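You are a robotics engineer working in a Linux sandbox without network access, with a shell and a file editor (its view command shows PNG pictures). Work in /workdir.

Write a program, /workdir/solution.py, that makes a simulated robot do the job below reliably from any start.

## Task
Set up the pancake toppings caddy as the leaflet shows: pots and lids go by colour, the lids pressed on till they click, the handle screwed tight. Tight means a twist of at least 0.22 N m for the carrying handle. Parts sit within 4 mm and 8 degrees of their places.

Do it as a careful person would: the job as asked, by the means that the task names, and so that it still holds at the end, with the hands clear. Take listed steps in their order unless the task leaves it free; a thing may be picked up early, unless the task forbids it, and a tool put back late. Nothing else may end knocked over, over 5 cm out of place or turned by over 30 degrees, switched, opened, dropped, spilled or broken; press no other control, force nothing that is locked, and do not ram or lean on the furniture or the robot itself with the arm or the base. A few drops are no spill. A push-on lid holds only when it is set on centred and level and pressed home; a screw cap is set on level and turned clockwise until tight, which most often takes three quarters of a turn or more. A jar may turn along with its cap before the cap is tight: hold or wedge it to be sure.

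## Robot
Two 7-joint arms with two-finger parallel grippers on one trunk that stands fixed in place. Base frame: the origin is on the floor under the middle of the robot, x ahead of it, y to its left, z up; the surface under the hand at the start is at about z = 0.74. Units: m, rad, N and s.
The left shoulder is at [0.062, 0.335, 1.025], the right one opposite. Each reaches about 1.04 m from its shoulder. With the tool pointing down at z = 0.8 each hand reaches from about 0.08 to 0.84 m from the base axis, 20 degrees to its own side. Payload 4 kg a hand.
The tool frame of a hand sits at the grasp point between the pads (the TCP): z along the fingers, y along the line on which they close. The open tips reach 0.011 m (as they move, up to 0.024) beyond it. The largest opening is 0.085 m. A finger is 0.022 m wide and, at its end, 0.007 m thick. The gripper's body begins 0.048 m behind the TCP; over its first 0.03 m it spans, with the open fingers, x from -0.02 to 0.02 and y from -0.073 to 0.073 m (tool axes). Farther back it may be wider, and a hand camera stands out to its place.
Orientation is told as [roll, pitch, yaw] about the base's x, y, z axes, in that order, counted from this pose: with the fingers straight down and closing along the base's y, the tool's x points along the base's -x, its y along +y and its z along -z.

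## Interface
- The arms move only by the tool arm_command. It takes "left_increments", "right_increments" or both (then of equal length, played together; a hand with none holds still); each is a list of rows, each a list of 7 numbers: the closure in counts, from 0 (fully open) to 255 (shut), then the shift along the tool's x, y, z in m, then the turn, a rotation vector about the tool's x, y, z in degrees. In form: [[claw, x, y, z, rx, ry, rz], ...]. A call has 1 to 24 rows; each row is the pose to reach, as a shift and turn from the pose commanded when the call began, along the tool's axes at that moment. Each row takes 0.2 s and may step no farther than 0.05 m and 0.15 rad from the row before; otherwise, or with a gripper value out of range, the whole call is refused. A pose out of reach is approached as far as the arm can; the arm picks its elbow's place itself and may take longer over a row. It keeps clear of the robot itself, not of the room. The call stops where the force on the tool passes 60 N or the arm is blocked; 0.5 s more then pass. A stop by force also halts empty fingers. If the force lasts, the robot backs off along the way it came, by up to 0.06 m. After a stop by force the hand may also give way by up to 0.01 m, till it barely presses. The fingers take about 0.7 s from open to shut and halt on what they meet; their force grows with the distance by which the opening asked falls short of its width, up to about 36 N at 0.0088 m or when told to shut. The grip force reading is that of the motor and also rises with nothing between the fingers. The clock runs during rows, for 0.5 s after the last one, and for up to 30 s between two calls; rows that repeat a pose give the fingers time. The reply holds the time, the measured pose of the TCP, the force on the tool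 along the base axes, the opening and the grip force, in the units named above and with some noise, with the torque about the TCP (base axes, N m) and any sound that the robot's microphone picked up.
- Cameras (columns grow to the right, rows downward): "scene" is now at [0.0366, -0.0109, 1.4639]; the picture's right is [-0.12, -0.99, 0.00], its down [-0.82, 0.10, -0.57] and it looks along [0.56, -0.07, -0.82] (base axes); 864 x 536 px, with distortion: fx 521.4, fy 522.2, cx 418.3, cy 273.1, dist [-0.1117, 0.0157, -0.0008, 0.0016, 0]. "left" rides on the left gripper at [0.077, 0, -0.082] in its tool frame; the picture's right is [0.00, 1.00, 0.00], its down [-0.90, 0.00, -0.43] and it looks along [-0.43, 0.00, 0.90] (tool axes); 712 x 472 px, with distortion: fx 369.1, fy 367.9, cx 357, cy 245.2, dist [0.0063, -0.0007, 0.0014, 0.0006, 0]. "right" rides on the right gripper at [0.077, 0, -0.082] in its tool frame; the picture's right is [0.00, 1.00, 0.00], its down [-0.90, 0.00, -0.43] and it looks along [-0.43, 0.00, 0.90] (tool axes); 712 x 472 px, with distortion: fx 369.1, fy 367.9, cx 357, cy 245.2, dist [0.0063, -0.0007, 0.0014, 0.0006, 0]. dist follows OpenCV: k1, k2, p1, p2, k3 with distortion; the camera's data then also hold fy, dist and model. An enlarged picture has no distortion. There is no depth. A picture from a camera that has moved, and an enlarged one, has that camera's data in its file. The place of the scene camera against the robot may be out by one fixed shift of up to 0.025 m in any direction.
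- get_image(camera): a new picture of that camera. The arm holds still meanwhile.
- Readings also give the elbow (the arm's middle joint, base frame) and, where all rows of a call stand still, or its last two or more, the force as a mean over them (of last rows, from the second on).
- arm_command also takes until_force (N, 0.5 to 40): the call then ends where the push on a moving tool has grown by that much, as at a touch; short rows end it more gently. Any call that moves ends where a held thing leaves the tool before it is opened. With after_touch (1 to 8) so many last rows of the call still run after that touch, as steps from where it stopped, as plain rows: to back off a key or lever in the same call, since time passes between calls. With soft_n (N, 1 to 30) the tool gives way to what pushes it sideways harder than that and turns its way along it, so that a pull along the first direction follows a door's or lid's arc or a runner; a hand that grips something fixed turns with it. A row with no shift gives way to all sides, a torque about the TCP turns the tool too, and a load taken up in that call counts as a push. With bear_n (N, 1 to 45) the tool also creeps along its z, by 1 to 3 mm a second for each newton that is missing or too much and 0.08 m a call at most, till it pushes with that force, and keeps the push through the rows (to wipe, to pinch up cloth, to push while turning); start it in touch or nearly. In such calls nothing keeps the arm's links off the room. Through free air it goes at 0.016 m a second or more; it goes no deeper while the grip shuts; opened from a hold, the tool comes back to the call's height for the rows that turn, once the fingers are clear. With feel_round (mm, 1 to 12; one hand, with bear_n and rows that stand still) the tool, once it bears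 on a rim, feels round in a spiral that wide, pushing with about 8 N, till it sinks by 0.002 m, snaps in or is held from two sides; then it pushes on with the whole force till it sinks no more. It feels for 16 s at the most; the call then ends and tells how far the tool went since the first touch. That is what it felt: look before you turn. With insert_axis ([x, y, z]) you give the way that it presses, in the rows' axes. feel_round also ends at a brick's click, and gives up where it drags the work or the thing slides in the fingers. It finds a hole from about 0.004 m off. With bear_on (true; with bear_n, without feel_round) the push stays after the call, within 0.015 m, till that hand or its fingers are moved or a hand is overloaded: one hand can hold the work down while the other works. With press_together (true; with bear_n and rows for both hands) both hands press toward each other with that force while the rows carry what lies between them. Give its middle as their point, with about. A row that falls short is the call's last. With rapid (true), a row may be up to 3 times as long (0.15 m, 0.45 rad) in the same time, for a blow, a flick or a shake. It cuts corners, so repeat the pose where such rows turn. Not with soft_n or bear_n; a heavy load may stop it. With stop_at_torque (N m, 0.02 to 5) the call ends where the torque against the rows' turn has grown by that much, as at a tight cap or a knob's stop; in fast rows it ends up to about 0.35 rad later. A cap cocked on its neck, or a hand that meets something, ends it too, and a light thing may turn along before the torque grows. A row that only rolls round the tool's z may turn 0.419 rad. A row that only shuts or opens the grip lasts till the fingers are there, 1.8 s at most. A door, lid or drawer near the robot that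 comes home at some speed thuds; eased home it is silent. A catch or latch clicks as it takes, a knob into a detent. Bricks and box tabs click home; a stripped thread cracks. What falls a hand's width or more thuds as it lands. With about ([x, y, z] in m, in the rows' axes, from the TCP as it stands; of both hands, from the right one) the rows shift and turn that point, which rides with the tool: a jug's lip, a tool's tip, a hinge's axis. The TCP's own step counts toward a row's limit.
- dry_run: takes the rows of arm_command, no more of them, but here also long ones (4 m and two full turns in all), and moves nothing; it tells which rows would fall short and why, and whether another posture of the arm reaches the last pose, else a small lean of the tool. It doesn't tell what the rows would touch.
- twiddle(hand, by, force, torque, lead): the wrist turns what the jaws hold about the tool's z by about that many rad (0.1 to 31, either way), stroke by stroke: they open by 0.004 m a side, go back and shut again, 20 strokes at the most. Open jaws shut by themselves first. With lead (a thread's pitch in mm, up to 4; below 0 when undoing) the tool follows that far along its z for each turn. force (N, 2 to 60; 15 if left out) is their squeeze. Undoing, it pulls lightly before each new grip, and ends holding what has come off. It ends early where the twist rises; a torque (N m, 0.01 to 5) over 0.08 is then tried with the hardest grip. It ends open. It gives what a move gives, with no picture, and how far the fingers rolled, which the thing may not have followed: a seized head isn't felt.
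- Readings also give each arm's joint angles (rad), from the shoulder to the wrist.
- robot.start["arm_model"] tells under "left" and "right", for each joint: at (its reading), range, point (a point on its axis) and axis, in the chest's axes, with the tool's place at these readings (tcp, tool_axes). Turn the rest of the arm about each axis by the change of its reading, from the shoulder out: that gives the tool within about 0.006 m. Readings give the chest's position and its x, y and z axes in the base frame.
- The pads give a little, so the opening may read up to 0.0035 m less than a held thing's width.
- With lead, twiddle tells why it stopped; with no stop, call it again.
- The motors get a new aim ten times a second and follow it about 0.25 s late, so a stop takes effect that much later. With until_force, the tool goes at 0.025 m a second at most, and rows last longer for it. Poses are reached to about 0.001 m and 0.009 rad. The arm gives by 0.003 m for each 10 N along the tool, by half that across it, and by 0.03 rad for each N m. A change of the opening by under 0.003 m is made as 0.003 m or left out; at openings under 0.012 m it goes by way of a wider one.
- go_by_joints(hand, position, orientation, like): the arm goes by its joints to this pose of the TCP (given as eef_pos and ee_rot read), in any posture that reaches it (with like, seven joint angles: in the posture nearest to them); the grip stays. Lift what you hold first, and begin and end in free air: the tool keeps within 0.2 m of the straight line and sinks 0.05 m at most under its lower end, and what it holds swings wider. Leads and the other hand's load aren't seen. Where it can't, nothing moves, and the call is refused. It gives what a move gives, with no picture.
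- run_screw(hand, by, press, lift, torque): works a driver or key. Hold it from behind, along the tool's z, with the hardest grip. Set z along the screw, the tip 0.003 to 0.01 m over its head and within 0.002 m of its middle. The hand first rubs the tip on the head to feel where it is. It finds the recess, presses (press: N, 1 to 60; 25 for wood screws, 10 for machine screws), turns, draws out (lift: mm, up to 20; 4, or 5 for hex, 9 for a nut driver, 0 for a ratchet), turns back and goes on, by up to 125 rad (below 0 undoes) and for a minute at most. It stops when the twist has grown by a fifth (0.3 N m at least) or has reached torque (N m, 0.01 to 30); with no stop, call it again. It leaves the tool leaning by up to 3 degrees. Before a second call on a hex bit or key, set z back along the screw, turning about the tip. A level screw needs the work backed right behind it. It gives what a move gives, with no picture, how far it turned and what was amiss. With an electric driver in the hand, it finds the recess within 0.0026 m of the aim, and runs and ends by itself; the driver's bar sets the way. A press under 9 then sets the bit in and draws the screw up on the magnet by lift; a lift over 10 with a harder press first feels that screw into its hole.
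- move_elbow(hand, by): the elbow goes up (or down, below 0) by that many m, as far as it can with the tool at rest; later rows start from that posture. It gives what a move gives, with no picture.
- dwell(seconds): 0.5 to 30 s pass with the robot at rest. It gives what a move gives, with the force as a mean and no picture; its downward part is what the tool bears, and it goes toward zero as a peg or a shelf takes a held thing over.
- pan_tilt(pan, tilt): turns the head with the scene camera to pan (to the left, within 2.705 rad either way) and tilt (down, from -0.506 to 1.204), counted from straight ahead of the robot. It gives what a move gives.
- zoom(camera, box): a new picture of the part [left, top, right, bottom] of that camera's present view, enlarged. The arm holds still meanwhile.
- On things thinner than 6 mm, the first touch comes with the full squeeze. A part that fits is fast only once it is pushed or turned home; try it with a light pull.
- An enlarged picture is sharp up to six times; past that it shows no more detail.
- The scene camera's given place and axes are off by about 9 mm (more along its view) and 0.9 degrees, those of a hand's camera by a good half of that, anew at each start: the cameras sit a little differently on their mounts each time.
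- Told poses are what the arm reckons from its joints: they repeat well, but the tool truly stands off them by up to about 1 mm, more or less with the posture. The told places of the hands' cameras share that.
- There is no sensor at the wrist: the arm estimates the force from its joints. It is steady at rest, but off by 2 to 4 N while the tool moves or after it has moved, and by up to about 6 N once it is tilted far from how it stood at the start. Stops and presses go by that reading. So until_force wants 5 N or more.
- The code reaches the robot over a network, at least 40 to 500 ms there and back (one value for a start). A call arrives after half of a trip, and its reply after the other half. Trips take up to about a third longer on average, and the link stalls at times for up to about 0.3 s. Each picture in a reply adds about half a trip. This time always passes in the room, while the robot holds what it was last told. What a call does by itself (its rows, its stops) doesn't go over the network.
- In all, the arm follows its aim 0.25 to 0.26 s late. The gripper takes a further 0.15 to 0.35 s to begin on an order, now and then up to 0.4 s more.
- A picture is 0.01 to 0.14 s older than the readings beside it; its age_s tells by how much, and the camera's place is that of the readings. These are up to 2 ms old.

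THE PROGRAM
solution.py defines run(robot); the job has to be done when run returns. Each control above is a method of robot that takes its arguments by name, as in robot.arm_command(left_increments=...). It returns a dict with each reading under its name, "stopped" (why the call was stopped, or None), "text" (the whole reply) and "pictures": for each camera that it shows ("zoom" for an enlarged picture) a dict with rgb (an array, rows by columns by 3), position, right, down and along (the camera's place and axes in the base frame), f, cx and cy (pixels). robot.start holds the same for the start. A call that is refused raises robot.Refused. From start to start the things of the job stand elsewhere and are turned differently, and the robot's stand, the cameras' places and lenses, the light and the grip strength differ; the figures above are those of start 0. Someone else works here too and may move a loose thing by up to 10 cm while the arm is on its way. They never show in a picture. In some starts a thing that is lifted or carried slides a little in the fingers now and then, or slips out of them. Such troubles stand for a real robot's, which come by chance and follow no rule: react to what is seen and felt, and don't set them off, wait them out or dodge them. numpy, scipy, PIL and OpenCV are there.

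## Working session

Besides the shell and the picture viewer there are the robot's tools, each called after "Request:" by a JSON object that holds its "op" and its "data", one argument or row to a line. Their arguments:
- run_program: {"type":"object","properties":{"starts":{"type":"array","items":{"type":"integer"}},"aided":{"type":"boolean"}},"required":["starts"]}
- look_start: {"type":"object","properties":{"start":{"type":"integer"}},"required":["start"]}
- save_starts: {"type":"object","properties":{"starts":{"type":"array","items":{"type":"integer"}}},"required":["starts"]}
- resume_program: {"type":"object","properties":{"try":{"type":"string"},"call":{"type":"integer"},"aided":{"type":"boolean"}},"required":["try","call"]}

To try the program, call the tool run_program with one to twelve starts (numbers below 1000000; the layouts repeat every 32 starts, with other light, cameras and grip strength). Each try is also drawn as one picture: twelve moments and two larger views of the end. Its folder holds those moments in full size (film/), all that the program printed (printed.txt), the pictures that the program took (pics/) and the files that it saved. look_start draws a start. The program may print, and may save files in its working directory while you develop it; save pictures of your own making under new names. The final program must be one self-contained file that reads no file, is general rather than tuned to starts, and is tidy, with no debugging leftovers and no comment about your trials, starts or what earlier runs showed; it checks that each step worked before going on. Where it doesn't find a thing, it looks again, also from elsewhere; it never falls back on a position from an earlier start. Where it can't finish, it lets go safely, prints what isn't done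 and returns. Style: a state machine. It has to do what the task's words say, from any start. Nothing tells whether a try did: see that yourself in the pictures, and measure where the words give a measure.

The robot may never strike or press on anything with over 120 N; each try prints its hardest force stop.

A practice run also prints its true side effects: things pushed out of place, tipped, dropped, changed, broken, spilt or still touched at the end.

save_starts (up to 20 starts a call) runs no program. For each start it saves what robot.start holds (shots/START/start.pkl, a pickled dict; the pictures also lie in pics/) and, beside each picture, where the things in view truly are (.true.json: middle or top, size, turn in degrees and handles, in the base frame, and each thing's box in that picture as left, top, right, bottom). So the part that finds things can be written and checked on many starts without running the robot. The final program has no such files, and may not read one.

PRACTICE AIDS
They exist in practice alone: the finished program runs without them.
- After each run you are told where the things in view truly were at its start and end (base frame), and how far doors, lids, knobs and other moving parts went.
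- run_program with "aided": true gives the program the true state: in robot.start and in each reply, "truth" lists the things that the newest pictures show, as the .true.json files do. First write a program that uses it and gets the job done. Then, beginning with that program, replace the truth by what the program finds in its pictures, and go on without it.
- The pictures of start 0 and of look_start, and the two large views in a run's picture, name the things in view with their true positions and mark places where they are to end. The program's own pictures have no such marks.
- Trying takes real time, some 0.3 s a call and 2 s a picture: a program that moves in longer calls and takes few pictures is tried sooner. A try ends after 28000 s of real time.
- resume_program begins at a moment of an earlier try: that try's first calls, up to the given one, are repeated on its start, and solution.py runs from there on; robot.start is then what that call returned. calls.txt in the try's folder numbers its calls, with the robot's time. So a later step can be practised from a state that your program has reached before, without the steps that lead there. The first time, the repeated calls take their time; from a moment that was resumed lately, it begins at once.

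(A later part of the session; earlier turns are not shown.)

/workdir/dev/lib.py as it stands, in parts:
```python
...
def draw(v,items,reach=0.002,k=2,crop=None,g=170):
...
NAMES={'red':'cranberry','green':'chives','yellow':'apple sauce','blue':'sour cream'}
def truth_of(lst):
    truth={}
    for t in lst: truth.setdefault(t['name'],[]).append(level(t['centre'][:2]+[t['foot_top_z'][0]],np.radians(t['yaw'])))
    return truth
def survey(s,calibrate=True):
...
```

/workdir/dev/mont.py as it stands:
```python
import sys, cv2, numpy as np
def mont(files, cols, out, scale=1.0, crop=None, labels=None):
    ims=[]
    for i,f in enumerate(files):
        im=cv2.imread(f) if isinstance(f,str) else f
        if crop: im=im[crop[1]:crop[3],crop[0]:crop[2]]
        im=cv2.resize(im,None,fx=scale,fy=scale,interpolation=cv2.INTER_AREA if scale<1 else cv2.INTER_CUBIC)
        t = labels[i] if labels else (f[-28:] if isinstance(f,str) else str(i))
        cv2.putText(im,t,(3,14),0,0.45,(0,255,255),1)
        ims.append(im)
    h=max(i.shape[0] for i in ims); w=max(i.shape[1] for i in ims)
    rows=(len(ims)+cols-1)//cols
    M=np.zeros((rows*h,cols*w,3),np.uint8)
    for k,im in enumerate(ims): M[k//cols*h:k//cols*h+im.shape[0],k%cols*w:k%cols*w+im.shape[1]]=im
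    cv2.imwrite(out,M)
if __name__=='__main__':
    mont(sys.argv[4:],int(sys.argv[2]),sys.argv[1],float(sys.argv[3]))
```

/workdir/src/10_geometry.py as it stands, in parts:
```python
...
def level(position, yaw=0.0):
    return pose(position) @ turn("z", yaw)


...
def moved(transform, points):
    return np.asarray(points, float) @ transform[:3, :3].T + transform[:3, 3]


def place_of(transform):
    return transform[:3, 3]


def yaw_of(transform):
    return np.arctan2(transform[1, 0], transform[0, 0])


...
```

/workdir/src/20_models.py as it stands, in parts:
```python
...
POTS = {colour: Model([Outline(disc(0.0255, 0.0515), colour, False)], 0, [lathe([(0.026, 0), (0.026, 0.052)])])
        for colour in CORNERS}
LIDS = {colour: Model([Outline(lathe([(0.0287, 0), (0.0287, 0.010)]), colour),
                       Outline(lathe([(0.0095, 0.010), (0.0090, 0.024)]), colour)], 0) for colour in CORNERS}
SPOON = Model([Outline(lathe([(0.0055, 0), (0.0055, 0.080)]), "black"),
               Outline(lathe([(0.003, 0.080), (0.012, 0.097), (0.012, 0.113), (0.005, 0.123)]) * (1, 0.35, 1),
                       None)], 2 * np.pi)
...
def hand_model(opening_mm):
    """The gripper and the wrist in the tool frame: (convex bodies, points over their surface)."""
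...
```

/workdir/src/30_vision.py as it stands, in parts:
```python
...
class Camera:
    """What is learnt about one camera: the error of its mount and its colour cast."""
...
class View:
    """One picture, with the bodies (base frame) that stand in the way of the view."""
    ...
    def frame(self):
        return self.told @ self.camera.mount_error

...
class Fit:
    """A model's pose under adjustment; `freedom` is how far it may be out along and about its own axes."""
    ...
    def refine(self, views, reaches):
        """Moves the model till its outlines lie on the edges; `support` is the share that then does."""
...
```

Request:
{"op": "resume_program", "data": {
  "try": "010_start6",
  "call": 177,
  "aided": true
}}

```text
start 6: the program ran to its end; ended at 597 s after 162 calls; force stops 0; side effects: none; picture: runs/011_start6/film.png
truly, at the start (base frame, m): marble cooler middle [0.552, -0.034, 0.783], turned 9.0 degrees; ice pack middle [0.725, 0.096, 0.748], turned 0.0 degrees; ice pack middle [0.735, -0.08, 0.748], turned 0.0 degrees; sour cream pot middle [0.743, -0.289, 0.766], turned 86.0 degrees; apple sauce pot middle [0.635, -0.22, 0.766], turned -92.0 degrees; chives pot middle [0.724, -0.202, 0.766], turned -80.0 degrees; cranberry pot middle [0.627, -0.293, 0.766], turned -89.0 degrees; caddy deck middle [0.487, 0.25, 0.754], turned 108.0 degrees; topping spoon middle [0.731, 0.428, 0.809], turned -90.0 degrees; topping spoon middle [0.732, 0.378, 0.809], turned -90.0 degrees; topping spoon middle [0.732, 0.328, 0.809], turned -90.0 degrees; topping spoon middle [0.732, 0.278, 0.809], turned -90.0 degrees; blue pot lid middle [0.766, -0.464, 0.752], turned 91.0 degrees; yellow pot lid middle [0.439, -0.291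, 0.752], turned -17.0 degrees; green pot lid middle [0.552, -0.435, 0.752], turned -59.0 degrees; red pot lid middle [0.552, -0.196, 0.752], turned -115.0 degrees
truly, at the end (base frame, m): marble cooler middle [0.552, -0.034, 0.783], turned 9.0 degrees; ice pack middle [0.603, -0.026, 0.762], turned 9.0 degrees; ice pack middle [0.504, -0.042, 0.762], turned 9.0 degrees; sour cream pot middle [0.61, -0.063, 0.797], turned 147.0 degrees; apple sauce pot middle [0.635, -0.22, 0.766], turned -92.0 degrees; chives pot middle [0.724, -0.202, 0.766], turned -80.0 degrees; cranberry pot middle [0.498, -0.001, 0.797], turned -25.0 degrees; caddy deck middle [0.553, -0.033, 0.799], turned -171.0 degrees; topping spoon middle [0.731, 0.428, 0.809], turned -90.0 degrees; topping spoon middle [0.731, 0.378, 0.809], turned -90.0 degrees; topping spoon middle [0.653, -0.056, 0.815], turned -171.0 degrees; topping spoon middle [0.445, -0.011, 0.871], turned -171.0 degrees; blue pot lid middle [0.61, -0.063, 0.828], turned 153.0 degrees; yellow pot lid middle [0.439, -0.291, 0.752], turned -17.0 degrees; green pot lid middle [0.552, -0.435, 0.752], turned -59.0 degrees; red pot lid middle [0.498, -0.001, 0.828], turned -55.0 degrees
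aced [-0.3  0.8  3.8 -0.  -0.  -0. ] sup 0.61 51
  STOP the arm fell short
lid [-1.5 -0.6 -0.2  0.   0.  -0. ] sup 0.80 43
  gripped t 504.2 [ 0.7643 -0.4646  0.7757] F [-0.7 -0.9 -1.2] gap 0.02 28.9 q7 1.712 []
lid gripped [-0.3  0.6  0.1  0.   0.   0. ] sup 0.94 80
  STOP the arm fell short
lid lifted [-0.5 -0.4 -0.3 23.3 13.8  0. ] sup 0.98 82
lid hover [-0.3  1.6 -0.1 -0.7 12.8  0. ] sup 0.76 66
  STOP stopped in row 9 (right hand): the force on the tool changed by as much as was asked; the 
  down t 518.0 [ 0.6071 -0.0652  0.853 ] F [-0.5 -0.7  0.3] gap 0.02 28.9 q7 1.974 []
  seat err [-0.1 -0.2 -2.  -2.   5.   0.3]
press t 518.8 [ 0.6072 -0.065   0.8529] F [-1.  -0.8  2.8] gap 0.02 29.0 q7 1.974 []
    []
press t 519.7 [ 0.6073 -0.0648  0.8527] F [-1.1 -1.6  8. ] gap 0.02 28.7 q7 1.972 []
    []
press t 520.6 [ 0.6078 -0.0645  0.8527] F [-3.6 -3.1 16.9] gap 0.02 29.2 q7 1.969 []
    []
press t 521.5 [ 0.6086 -0.0647  0.8493] F [-4.6 -4.  22.7] gap 0.02 29.0 q7 1.967 []
    ['heard: snap']
press t 522.3 [ 0.6092 -0.0643  0.8488] F [-8.2 -6.3 36.3] gap 0.02 29.1 q7 1.967 []
    []
press t 523.2 [ 0.6097 -0.0636  0.8484] F [-12.4  -8.8  53.8] gap 0.02 28.9 q7 1.969 []
    []
  STOP the arm fell short
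lid placed [ 1.7 -2.9 -4.  92.1  2.9  0. ] sup 0.82 68
deck [-1.9 -2.   0.8  0.  -0.  -2.9] sup 0.75 334
spoon [-8.  -0.5  0.   0.   0.  -0. ] sup 0.55 21
  gripped t 548.8 [0.7312 0.2866 0.8368] F [-0.3 -0.3  2. ] gap 0.0107 27.4 q7 1.447 []
spoon gripped [-1.7 -0.8  0.   0.   0.   0. ] sup 0.42 16
spoon lifted [ 0.7  0.6  0.   5.7  7.1 -0.1] sup 0.36 14
yaw 8.973852528083334
spoon hover [  0.4   3.5  -0.  -55.9   4.1  -0.2] sup 0.10 5
  STOP stopped in row 6 (left hand): the force on the tool changed by as much as was asked; the c
  down t 561.1 [ 0.4524 -0.0093  0.8988] F [-2.7 -2.5  2. ] gap 0.0107 27.0 q7 1.984 []
  seat err [-1.1 -0.3 55.9 -2.   9.   4.4]
spoon placed [ 0.   0.4  0.  -0.   0.  -0. ] sup 0.04 1
spoon [-1.6 -0.4 -0.   0.   0.  -0. ] sup 0.41 15
  gripped t 576.8 [0.7323 0.3294 0.8364] F [-0.7 -1.8  0.5] gap 0.0107 27.6 q7 1.511 []
spoon gripped [-0.2  0.6  0.  -0.  -0.   0. ] sup 0.28 11
spoon lifted [-0.3  0.1 -0.2  0.6 -3.4 -0.1] sup 0.30 12
yaw 8.859003137600391
  STOP the arm fell short
spoon hover [  2.   -0.3  -0.8  17.9 -35.5  -0.4] sup 0.51 28
  down t 593.4 [ 0.6535 -0.0566  0.8423] F [ 0.3 -1.9  3.4] gap 0.0107 28.4 q7 2.384 []
  seat err [-0.7  0.9 -0.3  3.  -0.   1.4]
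spoon placed [ 0.  -0.1 -0.3  0.   0.  -0. ] sup 0.21 7
```

```bash
cd /workdir && head -48 runs/011_start6/printed.txt; python3 dev/mont.py /tmp/m1.png 4 0.65 $(ls runs/011_start6/pics/*.png | tail -16)
```

```text
torque [0.48, -0.48, 0.12] stopped in row 3 (left hand): the torque grew by the amount asked; the commanded pose is now the measured one [ 0.      0.      0.     -0.002   0.0001  0.009 ]
[ 0.21 -0.21 -0.26]
torque [0.32, -0.39, 0.41] stopped in row 5 (left hand): the torque grew by the amount asked; the commanded pose is now the measured one [-0.     -0.     -0.0001 -0.0019  0.0007  0.052 ]
fingers rolled: 0.314
strokes: 2
stopped: the twist at the wrist rose to the torque asked for the twist at the wrist rose to the torque asked for ['stopped', 'text', 'clock', 'chest position', 'chest axes', 'head pan, tilt', 'fingers rolled', 'strokes', 'truth', 'pictures']
deck [ 1.7  1.4 -1.2  0.  -0.   4.3] sup 0.89 425
pot [-1.9  0.4  1.6 -0.   0.   0. ] sup 1.00 86
  gripped t 411.8 [ 0.6248 -0.2927  0.7989] F [0.5 0.  0.2] gap 0.0522 32.7 q7 1.415 []
pot gripped [-0.7  0.3 -0.2  0.   0.   0. ] sup 0.85 75
pot lifted [ 0.   0.3 -0.1  2.9  7.5  0. ] sup 0.89 79
pot hover [-1.7  0.4 -0.8 19.4 58.2 -0.1] sup 0.82 72
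  STOP stopped in row 15 (right hand): the force on the tool changed by as much as was asked; the
  down t 425.6 [ 0.496  -0.003   0.8304] F [ 0.5 -1.3  0. ] gap 0.0522 32.8 q7 1.737 []
  seat err [ 0.6  0.9  2.5 -1.  -1.  -0.7]
pot placed [-1.4  3.7  0.7 -0.  -0.  -0. ] sup 0.63 52
lid [-1.  -0.4  0.   0.   0.   0. ] sup 0.96 85
  gripped t 440.1 [ 0.5514 -0.1962  0.7762] F [-0.3 -0.7  0.6] gap 0.02 29.0 q7 1.18 []
lid gripped [ 0.   0.2  0.   0.   0.  -0. ] sup 1.00 83
lid lifted [-0.   0.9  0.2 15.4  4.6 -0. ] sup 1.00 83
lid hover [ -0.3   2.2   0.1 -34.8  -1.8  -0. ] sup 0.52 45
  STOP stopped in row 8 (right hand): the force on the tool changed by as much as was asked; the 
  down t 452.1 [ 0.4921 -0.0017  0.8564] F [ 0.4  0.6 -1.5] gap 0.02 28.2 q7 1.731 []
  seat err [ 1.6  0.7  4.2 -5.  -7.   3.3]
press t 453.0 [ 0.4922 -0.0026  0.8559] F [ 0.3 -0.5  4.8] gap 0.02 29.2 q7 1.735 []
    []
press t 453.8 [ 0.4936 -0.0027  0.8543] F [1.7 0.1 6.8] gap 0.02 28.7 q7 1.733 []
    []
press t 454.7 [ 0.4953 -0.0031  0.853 ] F [ 2.6 -1.3 14.9] gap 0.02 28.3 q7 1.728 []
    []
press t 455.6 [ 0.4958 -0.0027  0.8492] F [ 0.8 -2.5 21. ] gap 0.02 29.4 q7 1.724 []
    ['heard: snap']
press t 456.5 [ 0.4959 -0.0024  0.8487] F [-2.  -4.5 36.4] gap 0.02 28.9 q7 1.721 []
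    []
press t 457.4 [ 0.4963 -0.0014  0.8482] F [-6.5 -8.8 55.9] gap 0.02 29.9 q7 1.719 []
    []
  STOP the arm fell short
lid placed [ 3.7 -3.4  0.4  9.8 -0.8  0. ] sup 0.88 72
pot [-2.1  0.4  1.3 -0.   0.   0. ] sup 0.92 78
  gripped t 475.7 [ 0.7419 -0.2888  0.7989] F [-0.6  1.4 -0.6] gap 0.0514 32.9 q7 1.429 []
pot gripped [ 0.6  0.9  0.7 -0.   0.  -0. ] sup 0.93 80
pot lifted [-0.   0.1  0.  -0.3  0.8 -0. ] sup 0.80 69
pot hover [-1.8  1.2 -0.3 20.9 27.2  0. ] sup 0.84 72
  STOP stopped in row 16 (right hand): the force on the tool changed by as much as was asked; the
  down t 489.3 [ 0.6081 -0.0651  0.83  ] F [-0.4  0.   0.5] gap 0.0514 33.7 q7 1.963 []
  seat err [ 0.2  0.4  2.8 -0.  -2.   1.3]
pot placed [-0.3  0.8  3.8 -0.  -0.  -0. ] sup 0.61 51
  STOP the arm fell short
```

View /tmp/m1.png

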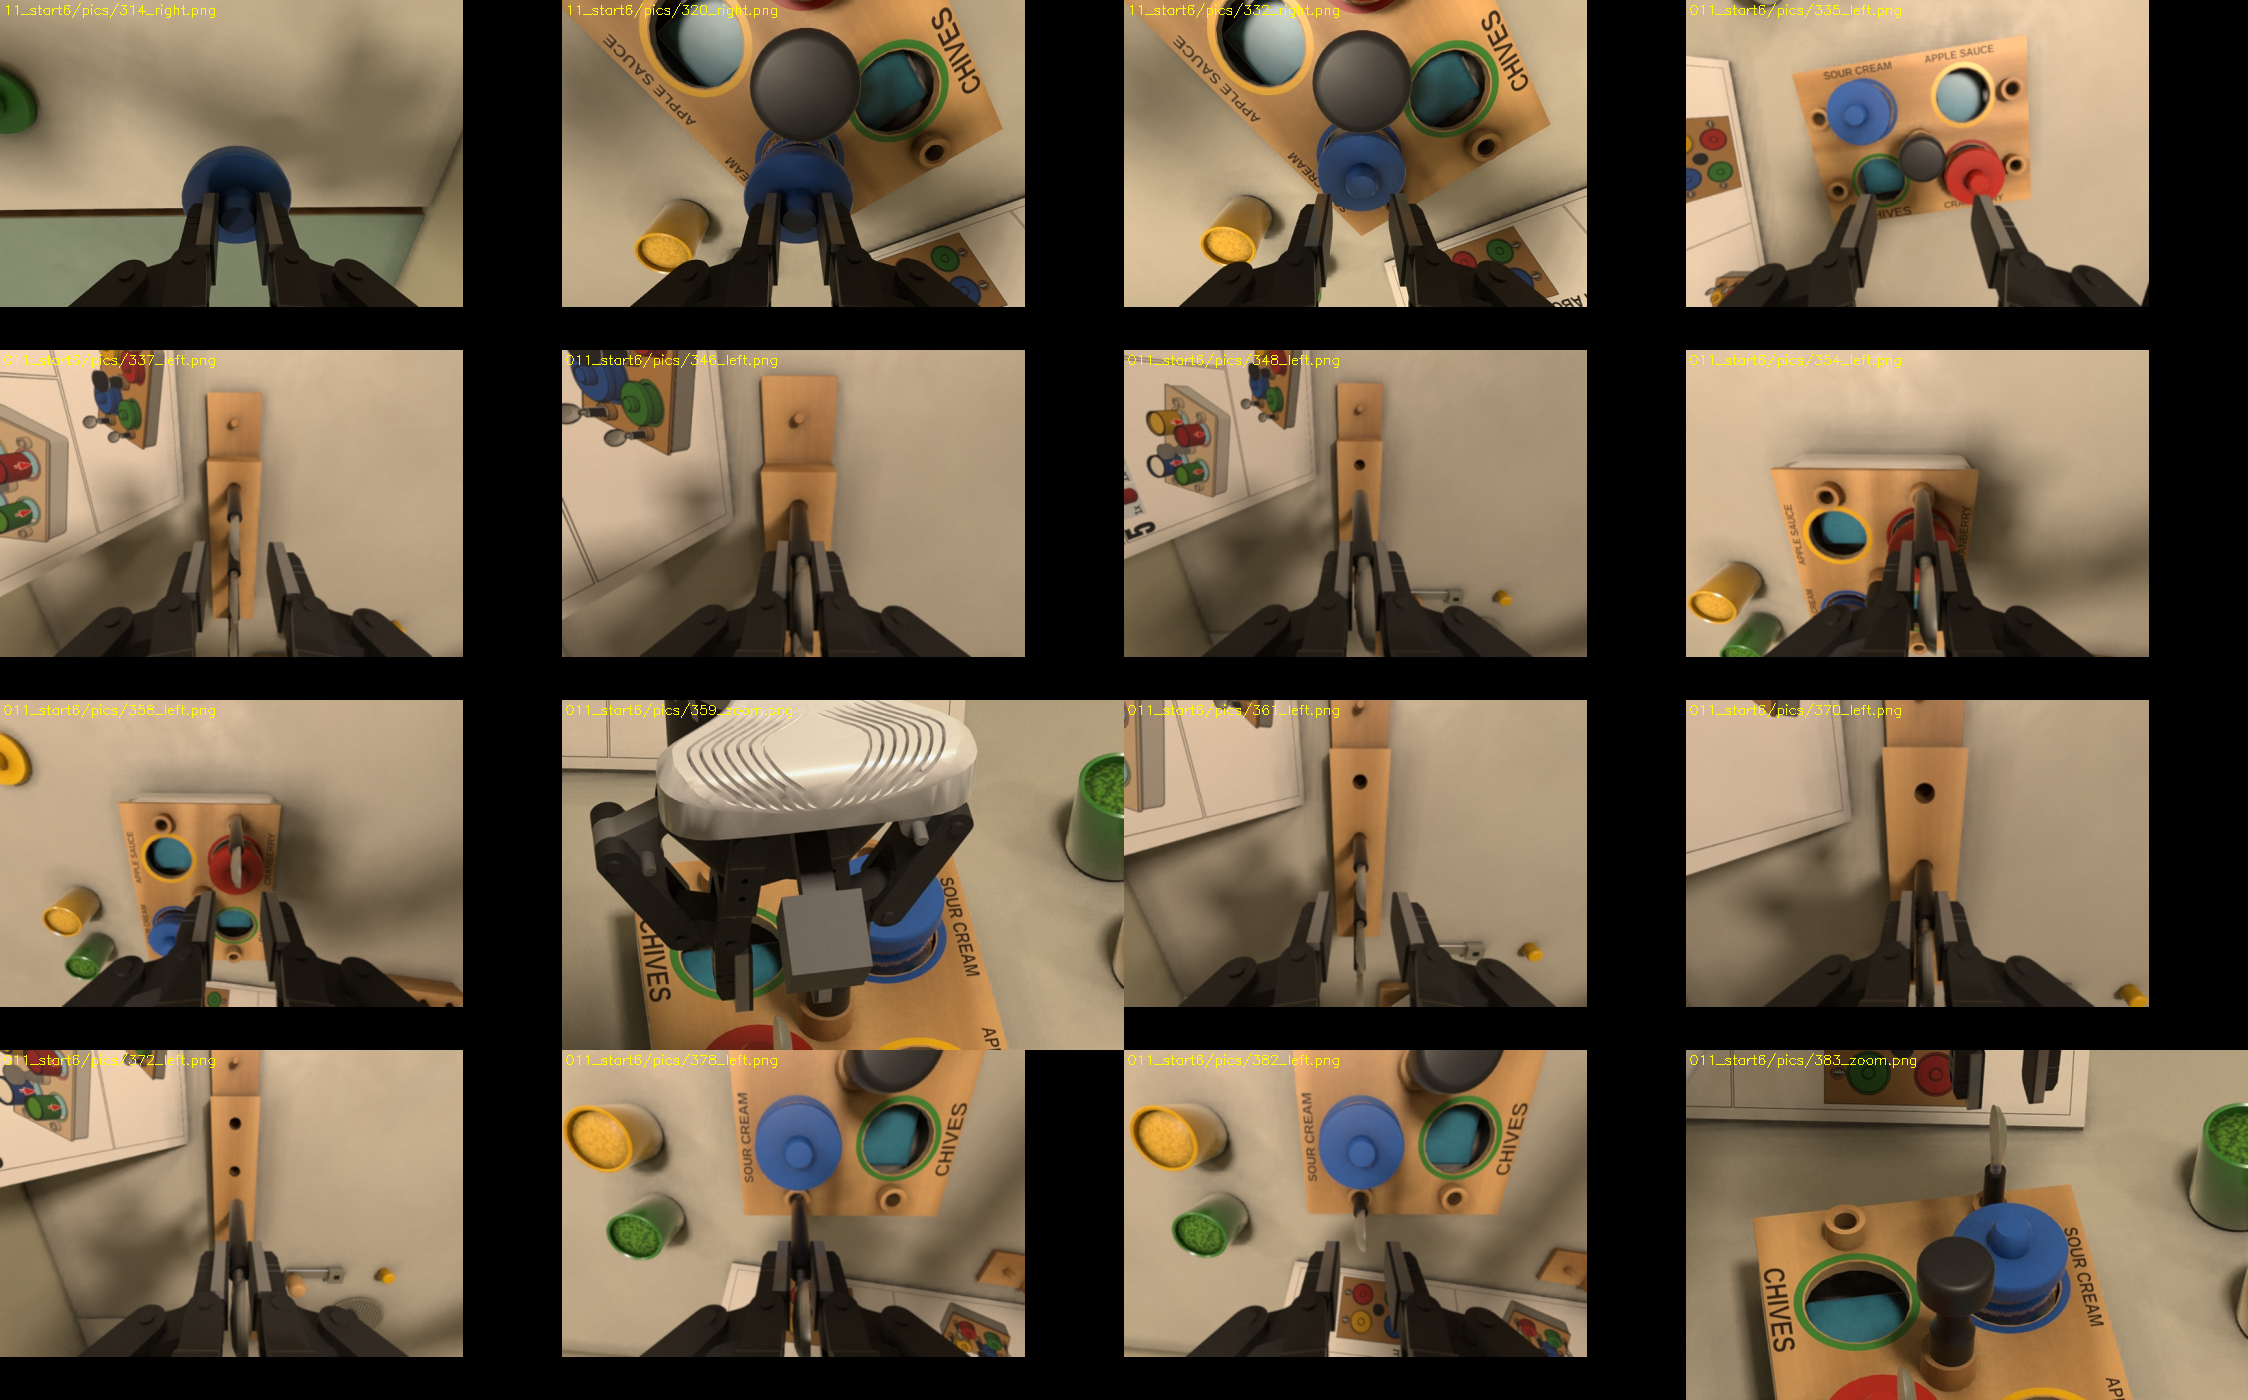

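```bash
cd /workdir
cat > dev/t12.py <<'EOF'
exec(open('/workdir/dev/lib.py').read())
for s in range(16):
    v,z,T=survey(s,False); print(s,[int(np.degrees(yaw_of(w)).round()) for w in T['topping spoon']],end='; ')
S=pickle.load(open('shots/6/start.pkl','rb'))
D=pickle.load(open('runs/011_start6/data.pkl','rb'))
ims=[]
def view(d):
    cam=Camera(S['pictures'][d['hand']]); cam.mount_error=d['mount']
    return View(d['pic'],cam,[moved(d['tool'],b) for b in hand_model(round(d['gap']*1000))[0]][:6])
print()
for d in D:
    if d['tag'].startswith('spoon'):
        v=view(d); T=truth_of(d['truth'])
        w=min(T['topping spoon'],key=lambda w:np.hypot(*(w-d['tool'])[:2,3]))
        im=draw(v,[(SPOON.outlines,w)],0.003,k=3)[300:1416,850:1300]; ims.append(im)
mont(ims,10,'/tmp/m1.png',0.5)
mont([i[250:750] for i in ims],5,'/tmp/m1.png',0.95)
for d in D:
    if d['tag'] in('pot','pot gripped','lid','lid gripped'):
        v=view(d); T=truth_of(d['truth']); 
        n,w=min([(n,w[0]) for n,w in T.items() if n.endswith(d['tag'][:3])],key=lambda p:np.hypot(*(p[1]-d['tool'])[:2,3]))
        c=[c for c in NAMES if c in n or NAMES[c] in n][0]; m=(POTS if d['tag'][0]=='p' else LIDS)[c]
        f=Fit(m.outlines,level(place_of(w)),np.array([.01,.01,.01,0,0,0])).refine([v],(.006,.003,.002,.001)); print(d['tag'],c,(f.where-w)[:3,3]*1000,f.support)
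EOF
python3 dev/t12.py
```

```text
0 [-94, -94, -94, -94]; 1 [-81, -81, -81, -81]; 2 [-90, -90, -90, -90]; 3 [-87, -87, -87, -87]; 4 [-92, -92, -92, -92]; 5 [-83, -83, -83, -83]; 6 [-90, -90, -90, -90]; 7 [-90, -90, -90, -90]; 8 [-83, -83, -83, -83]; 9 [-93, -93, -93, -93]; 10 [-79, -79, -79, -79]; 11 [-77, -77, -77, -77]; 12 [-85, -85, -85, -85]; 13 [-88, -88, -88, -88]; 14 [-92, -92, -92, -92]; 15 [-91, -91, -91, -91]; 
pot red [-1.9684  0.6689  2.1816] 1.0
pot gripped red [-1.6875  0.7     1.3338] 0.8555555555555555
lid red [-1.0113 -0.3651  0.0233] 0.9438202247191011
lid gripped red [-0.969  -0.1846  0.0621] 1.0
pot blue [-2.0785  0.9224  2.5482] 1.0
pot gripped blue [-1.4624  1.4159  2.1523] 0.9186046511627907
lid blue [-1.0959 -3.3523 -5.7592] 0.7692307692307693
lid gripped blue [-0.7879  0.0399 -0.0926] 0.9294117647058824
```

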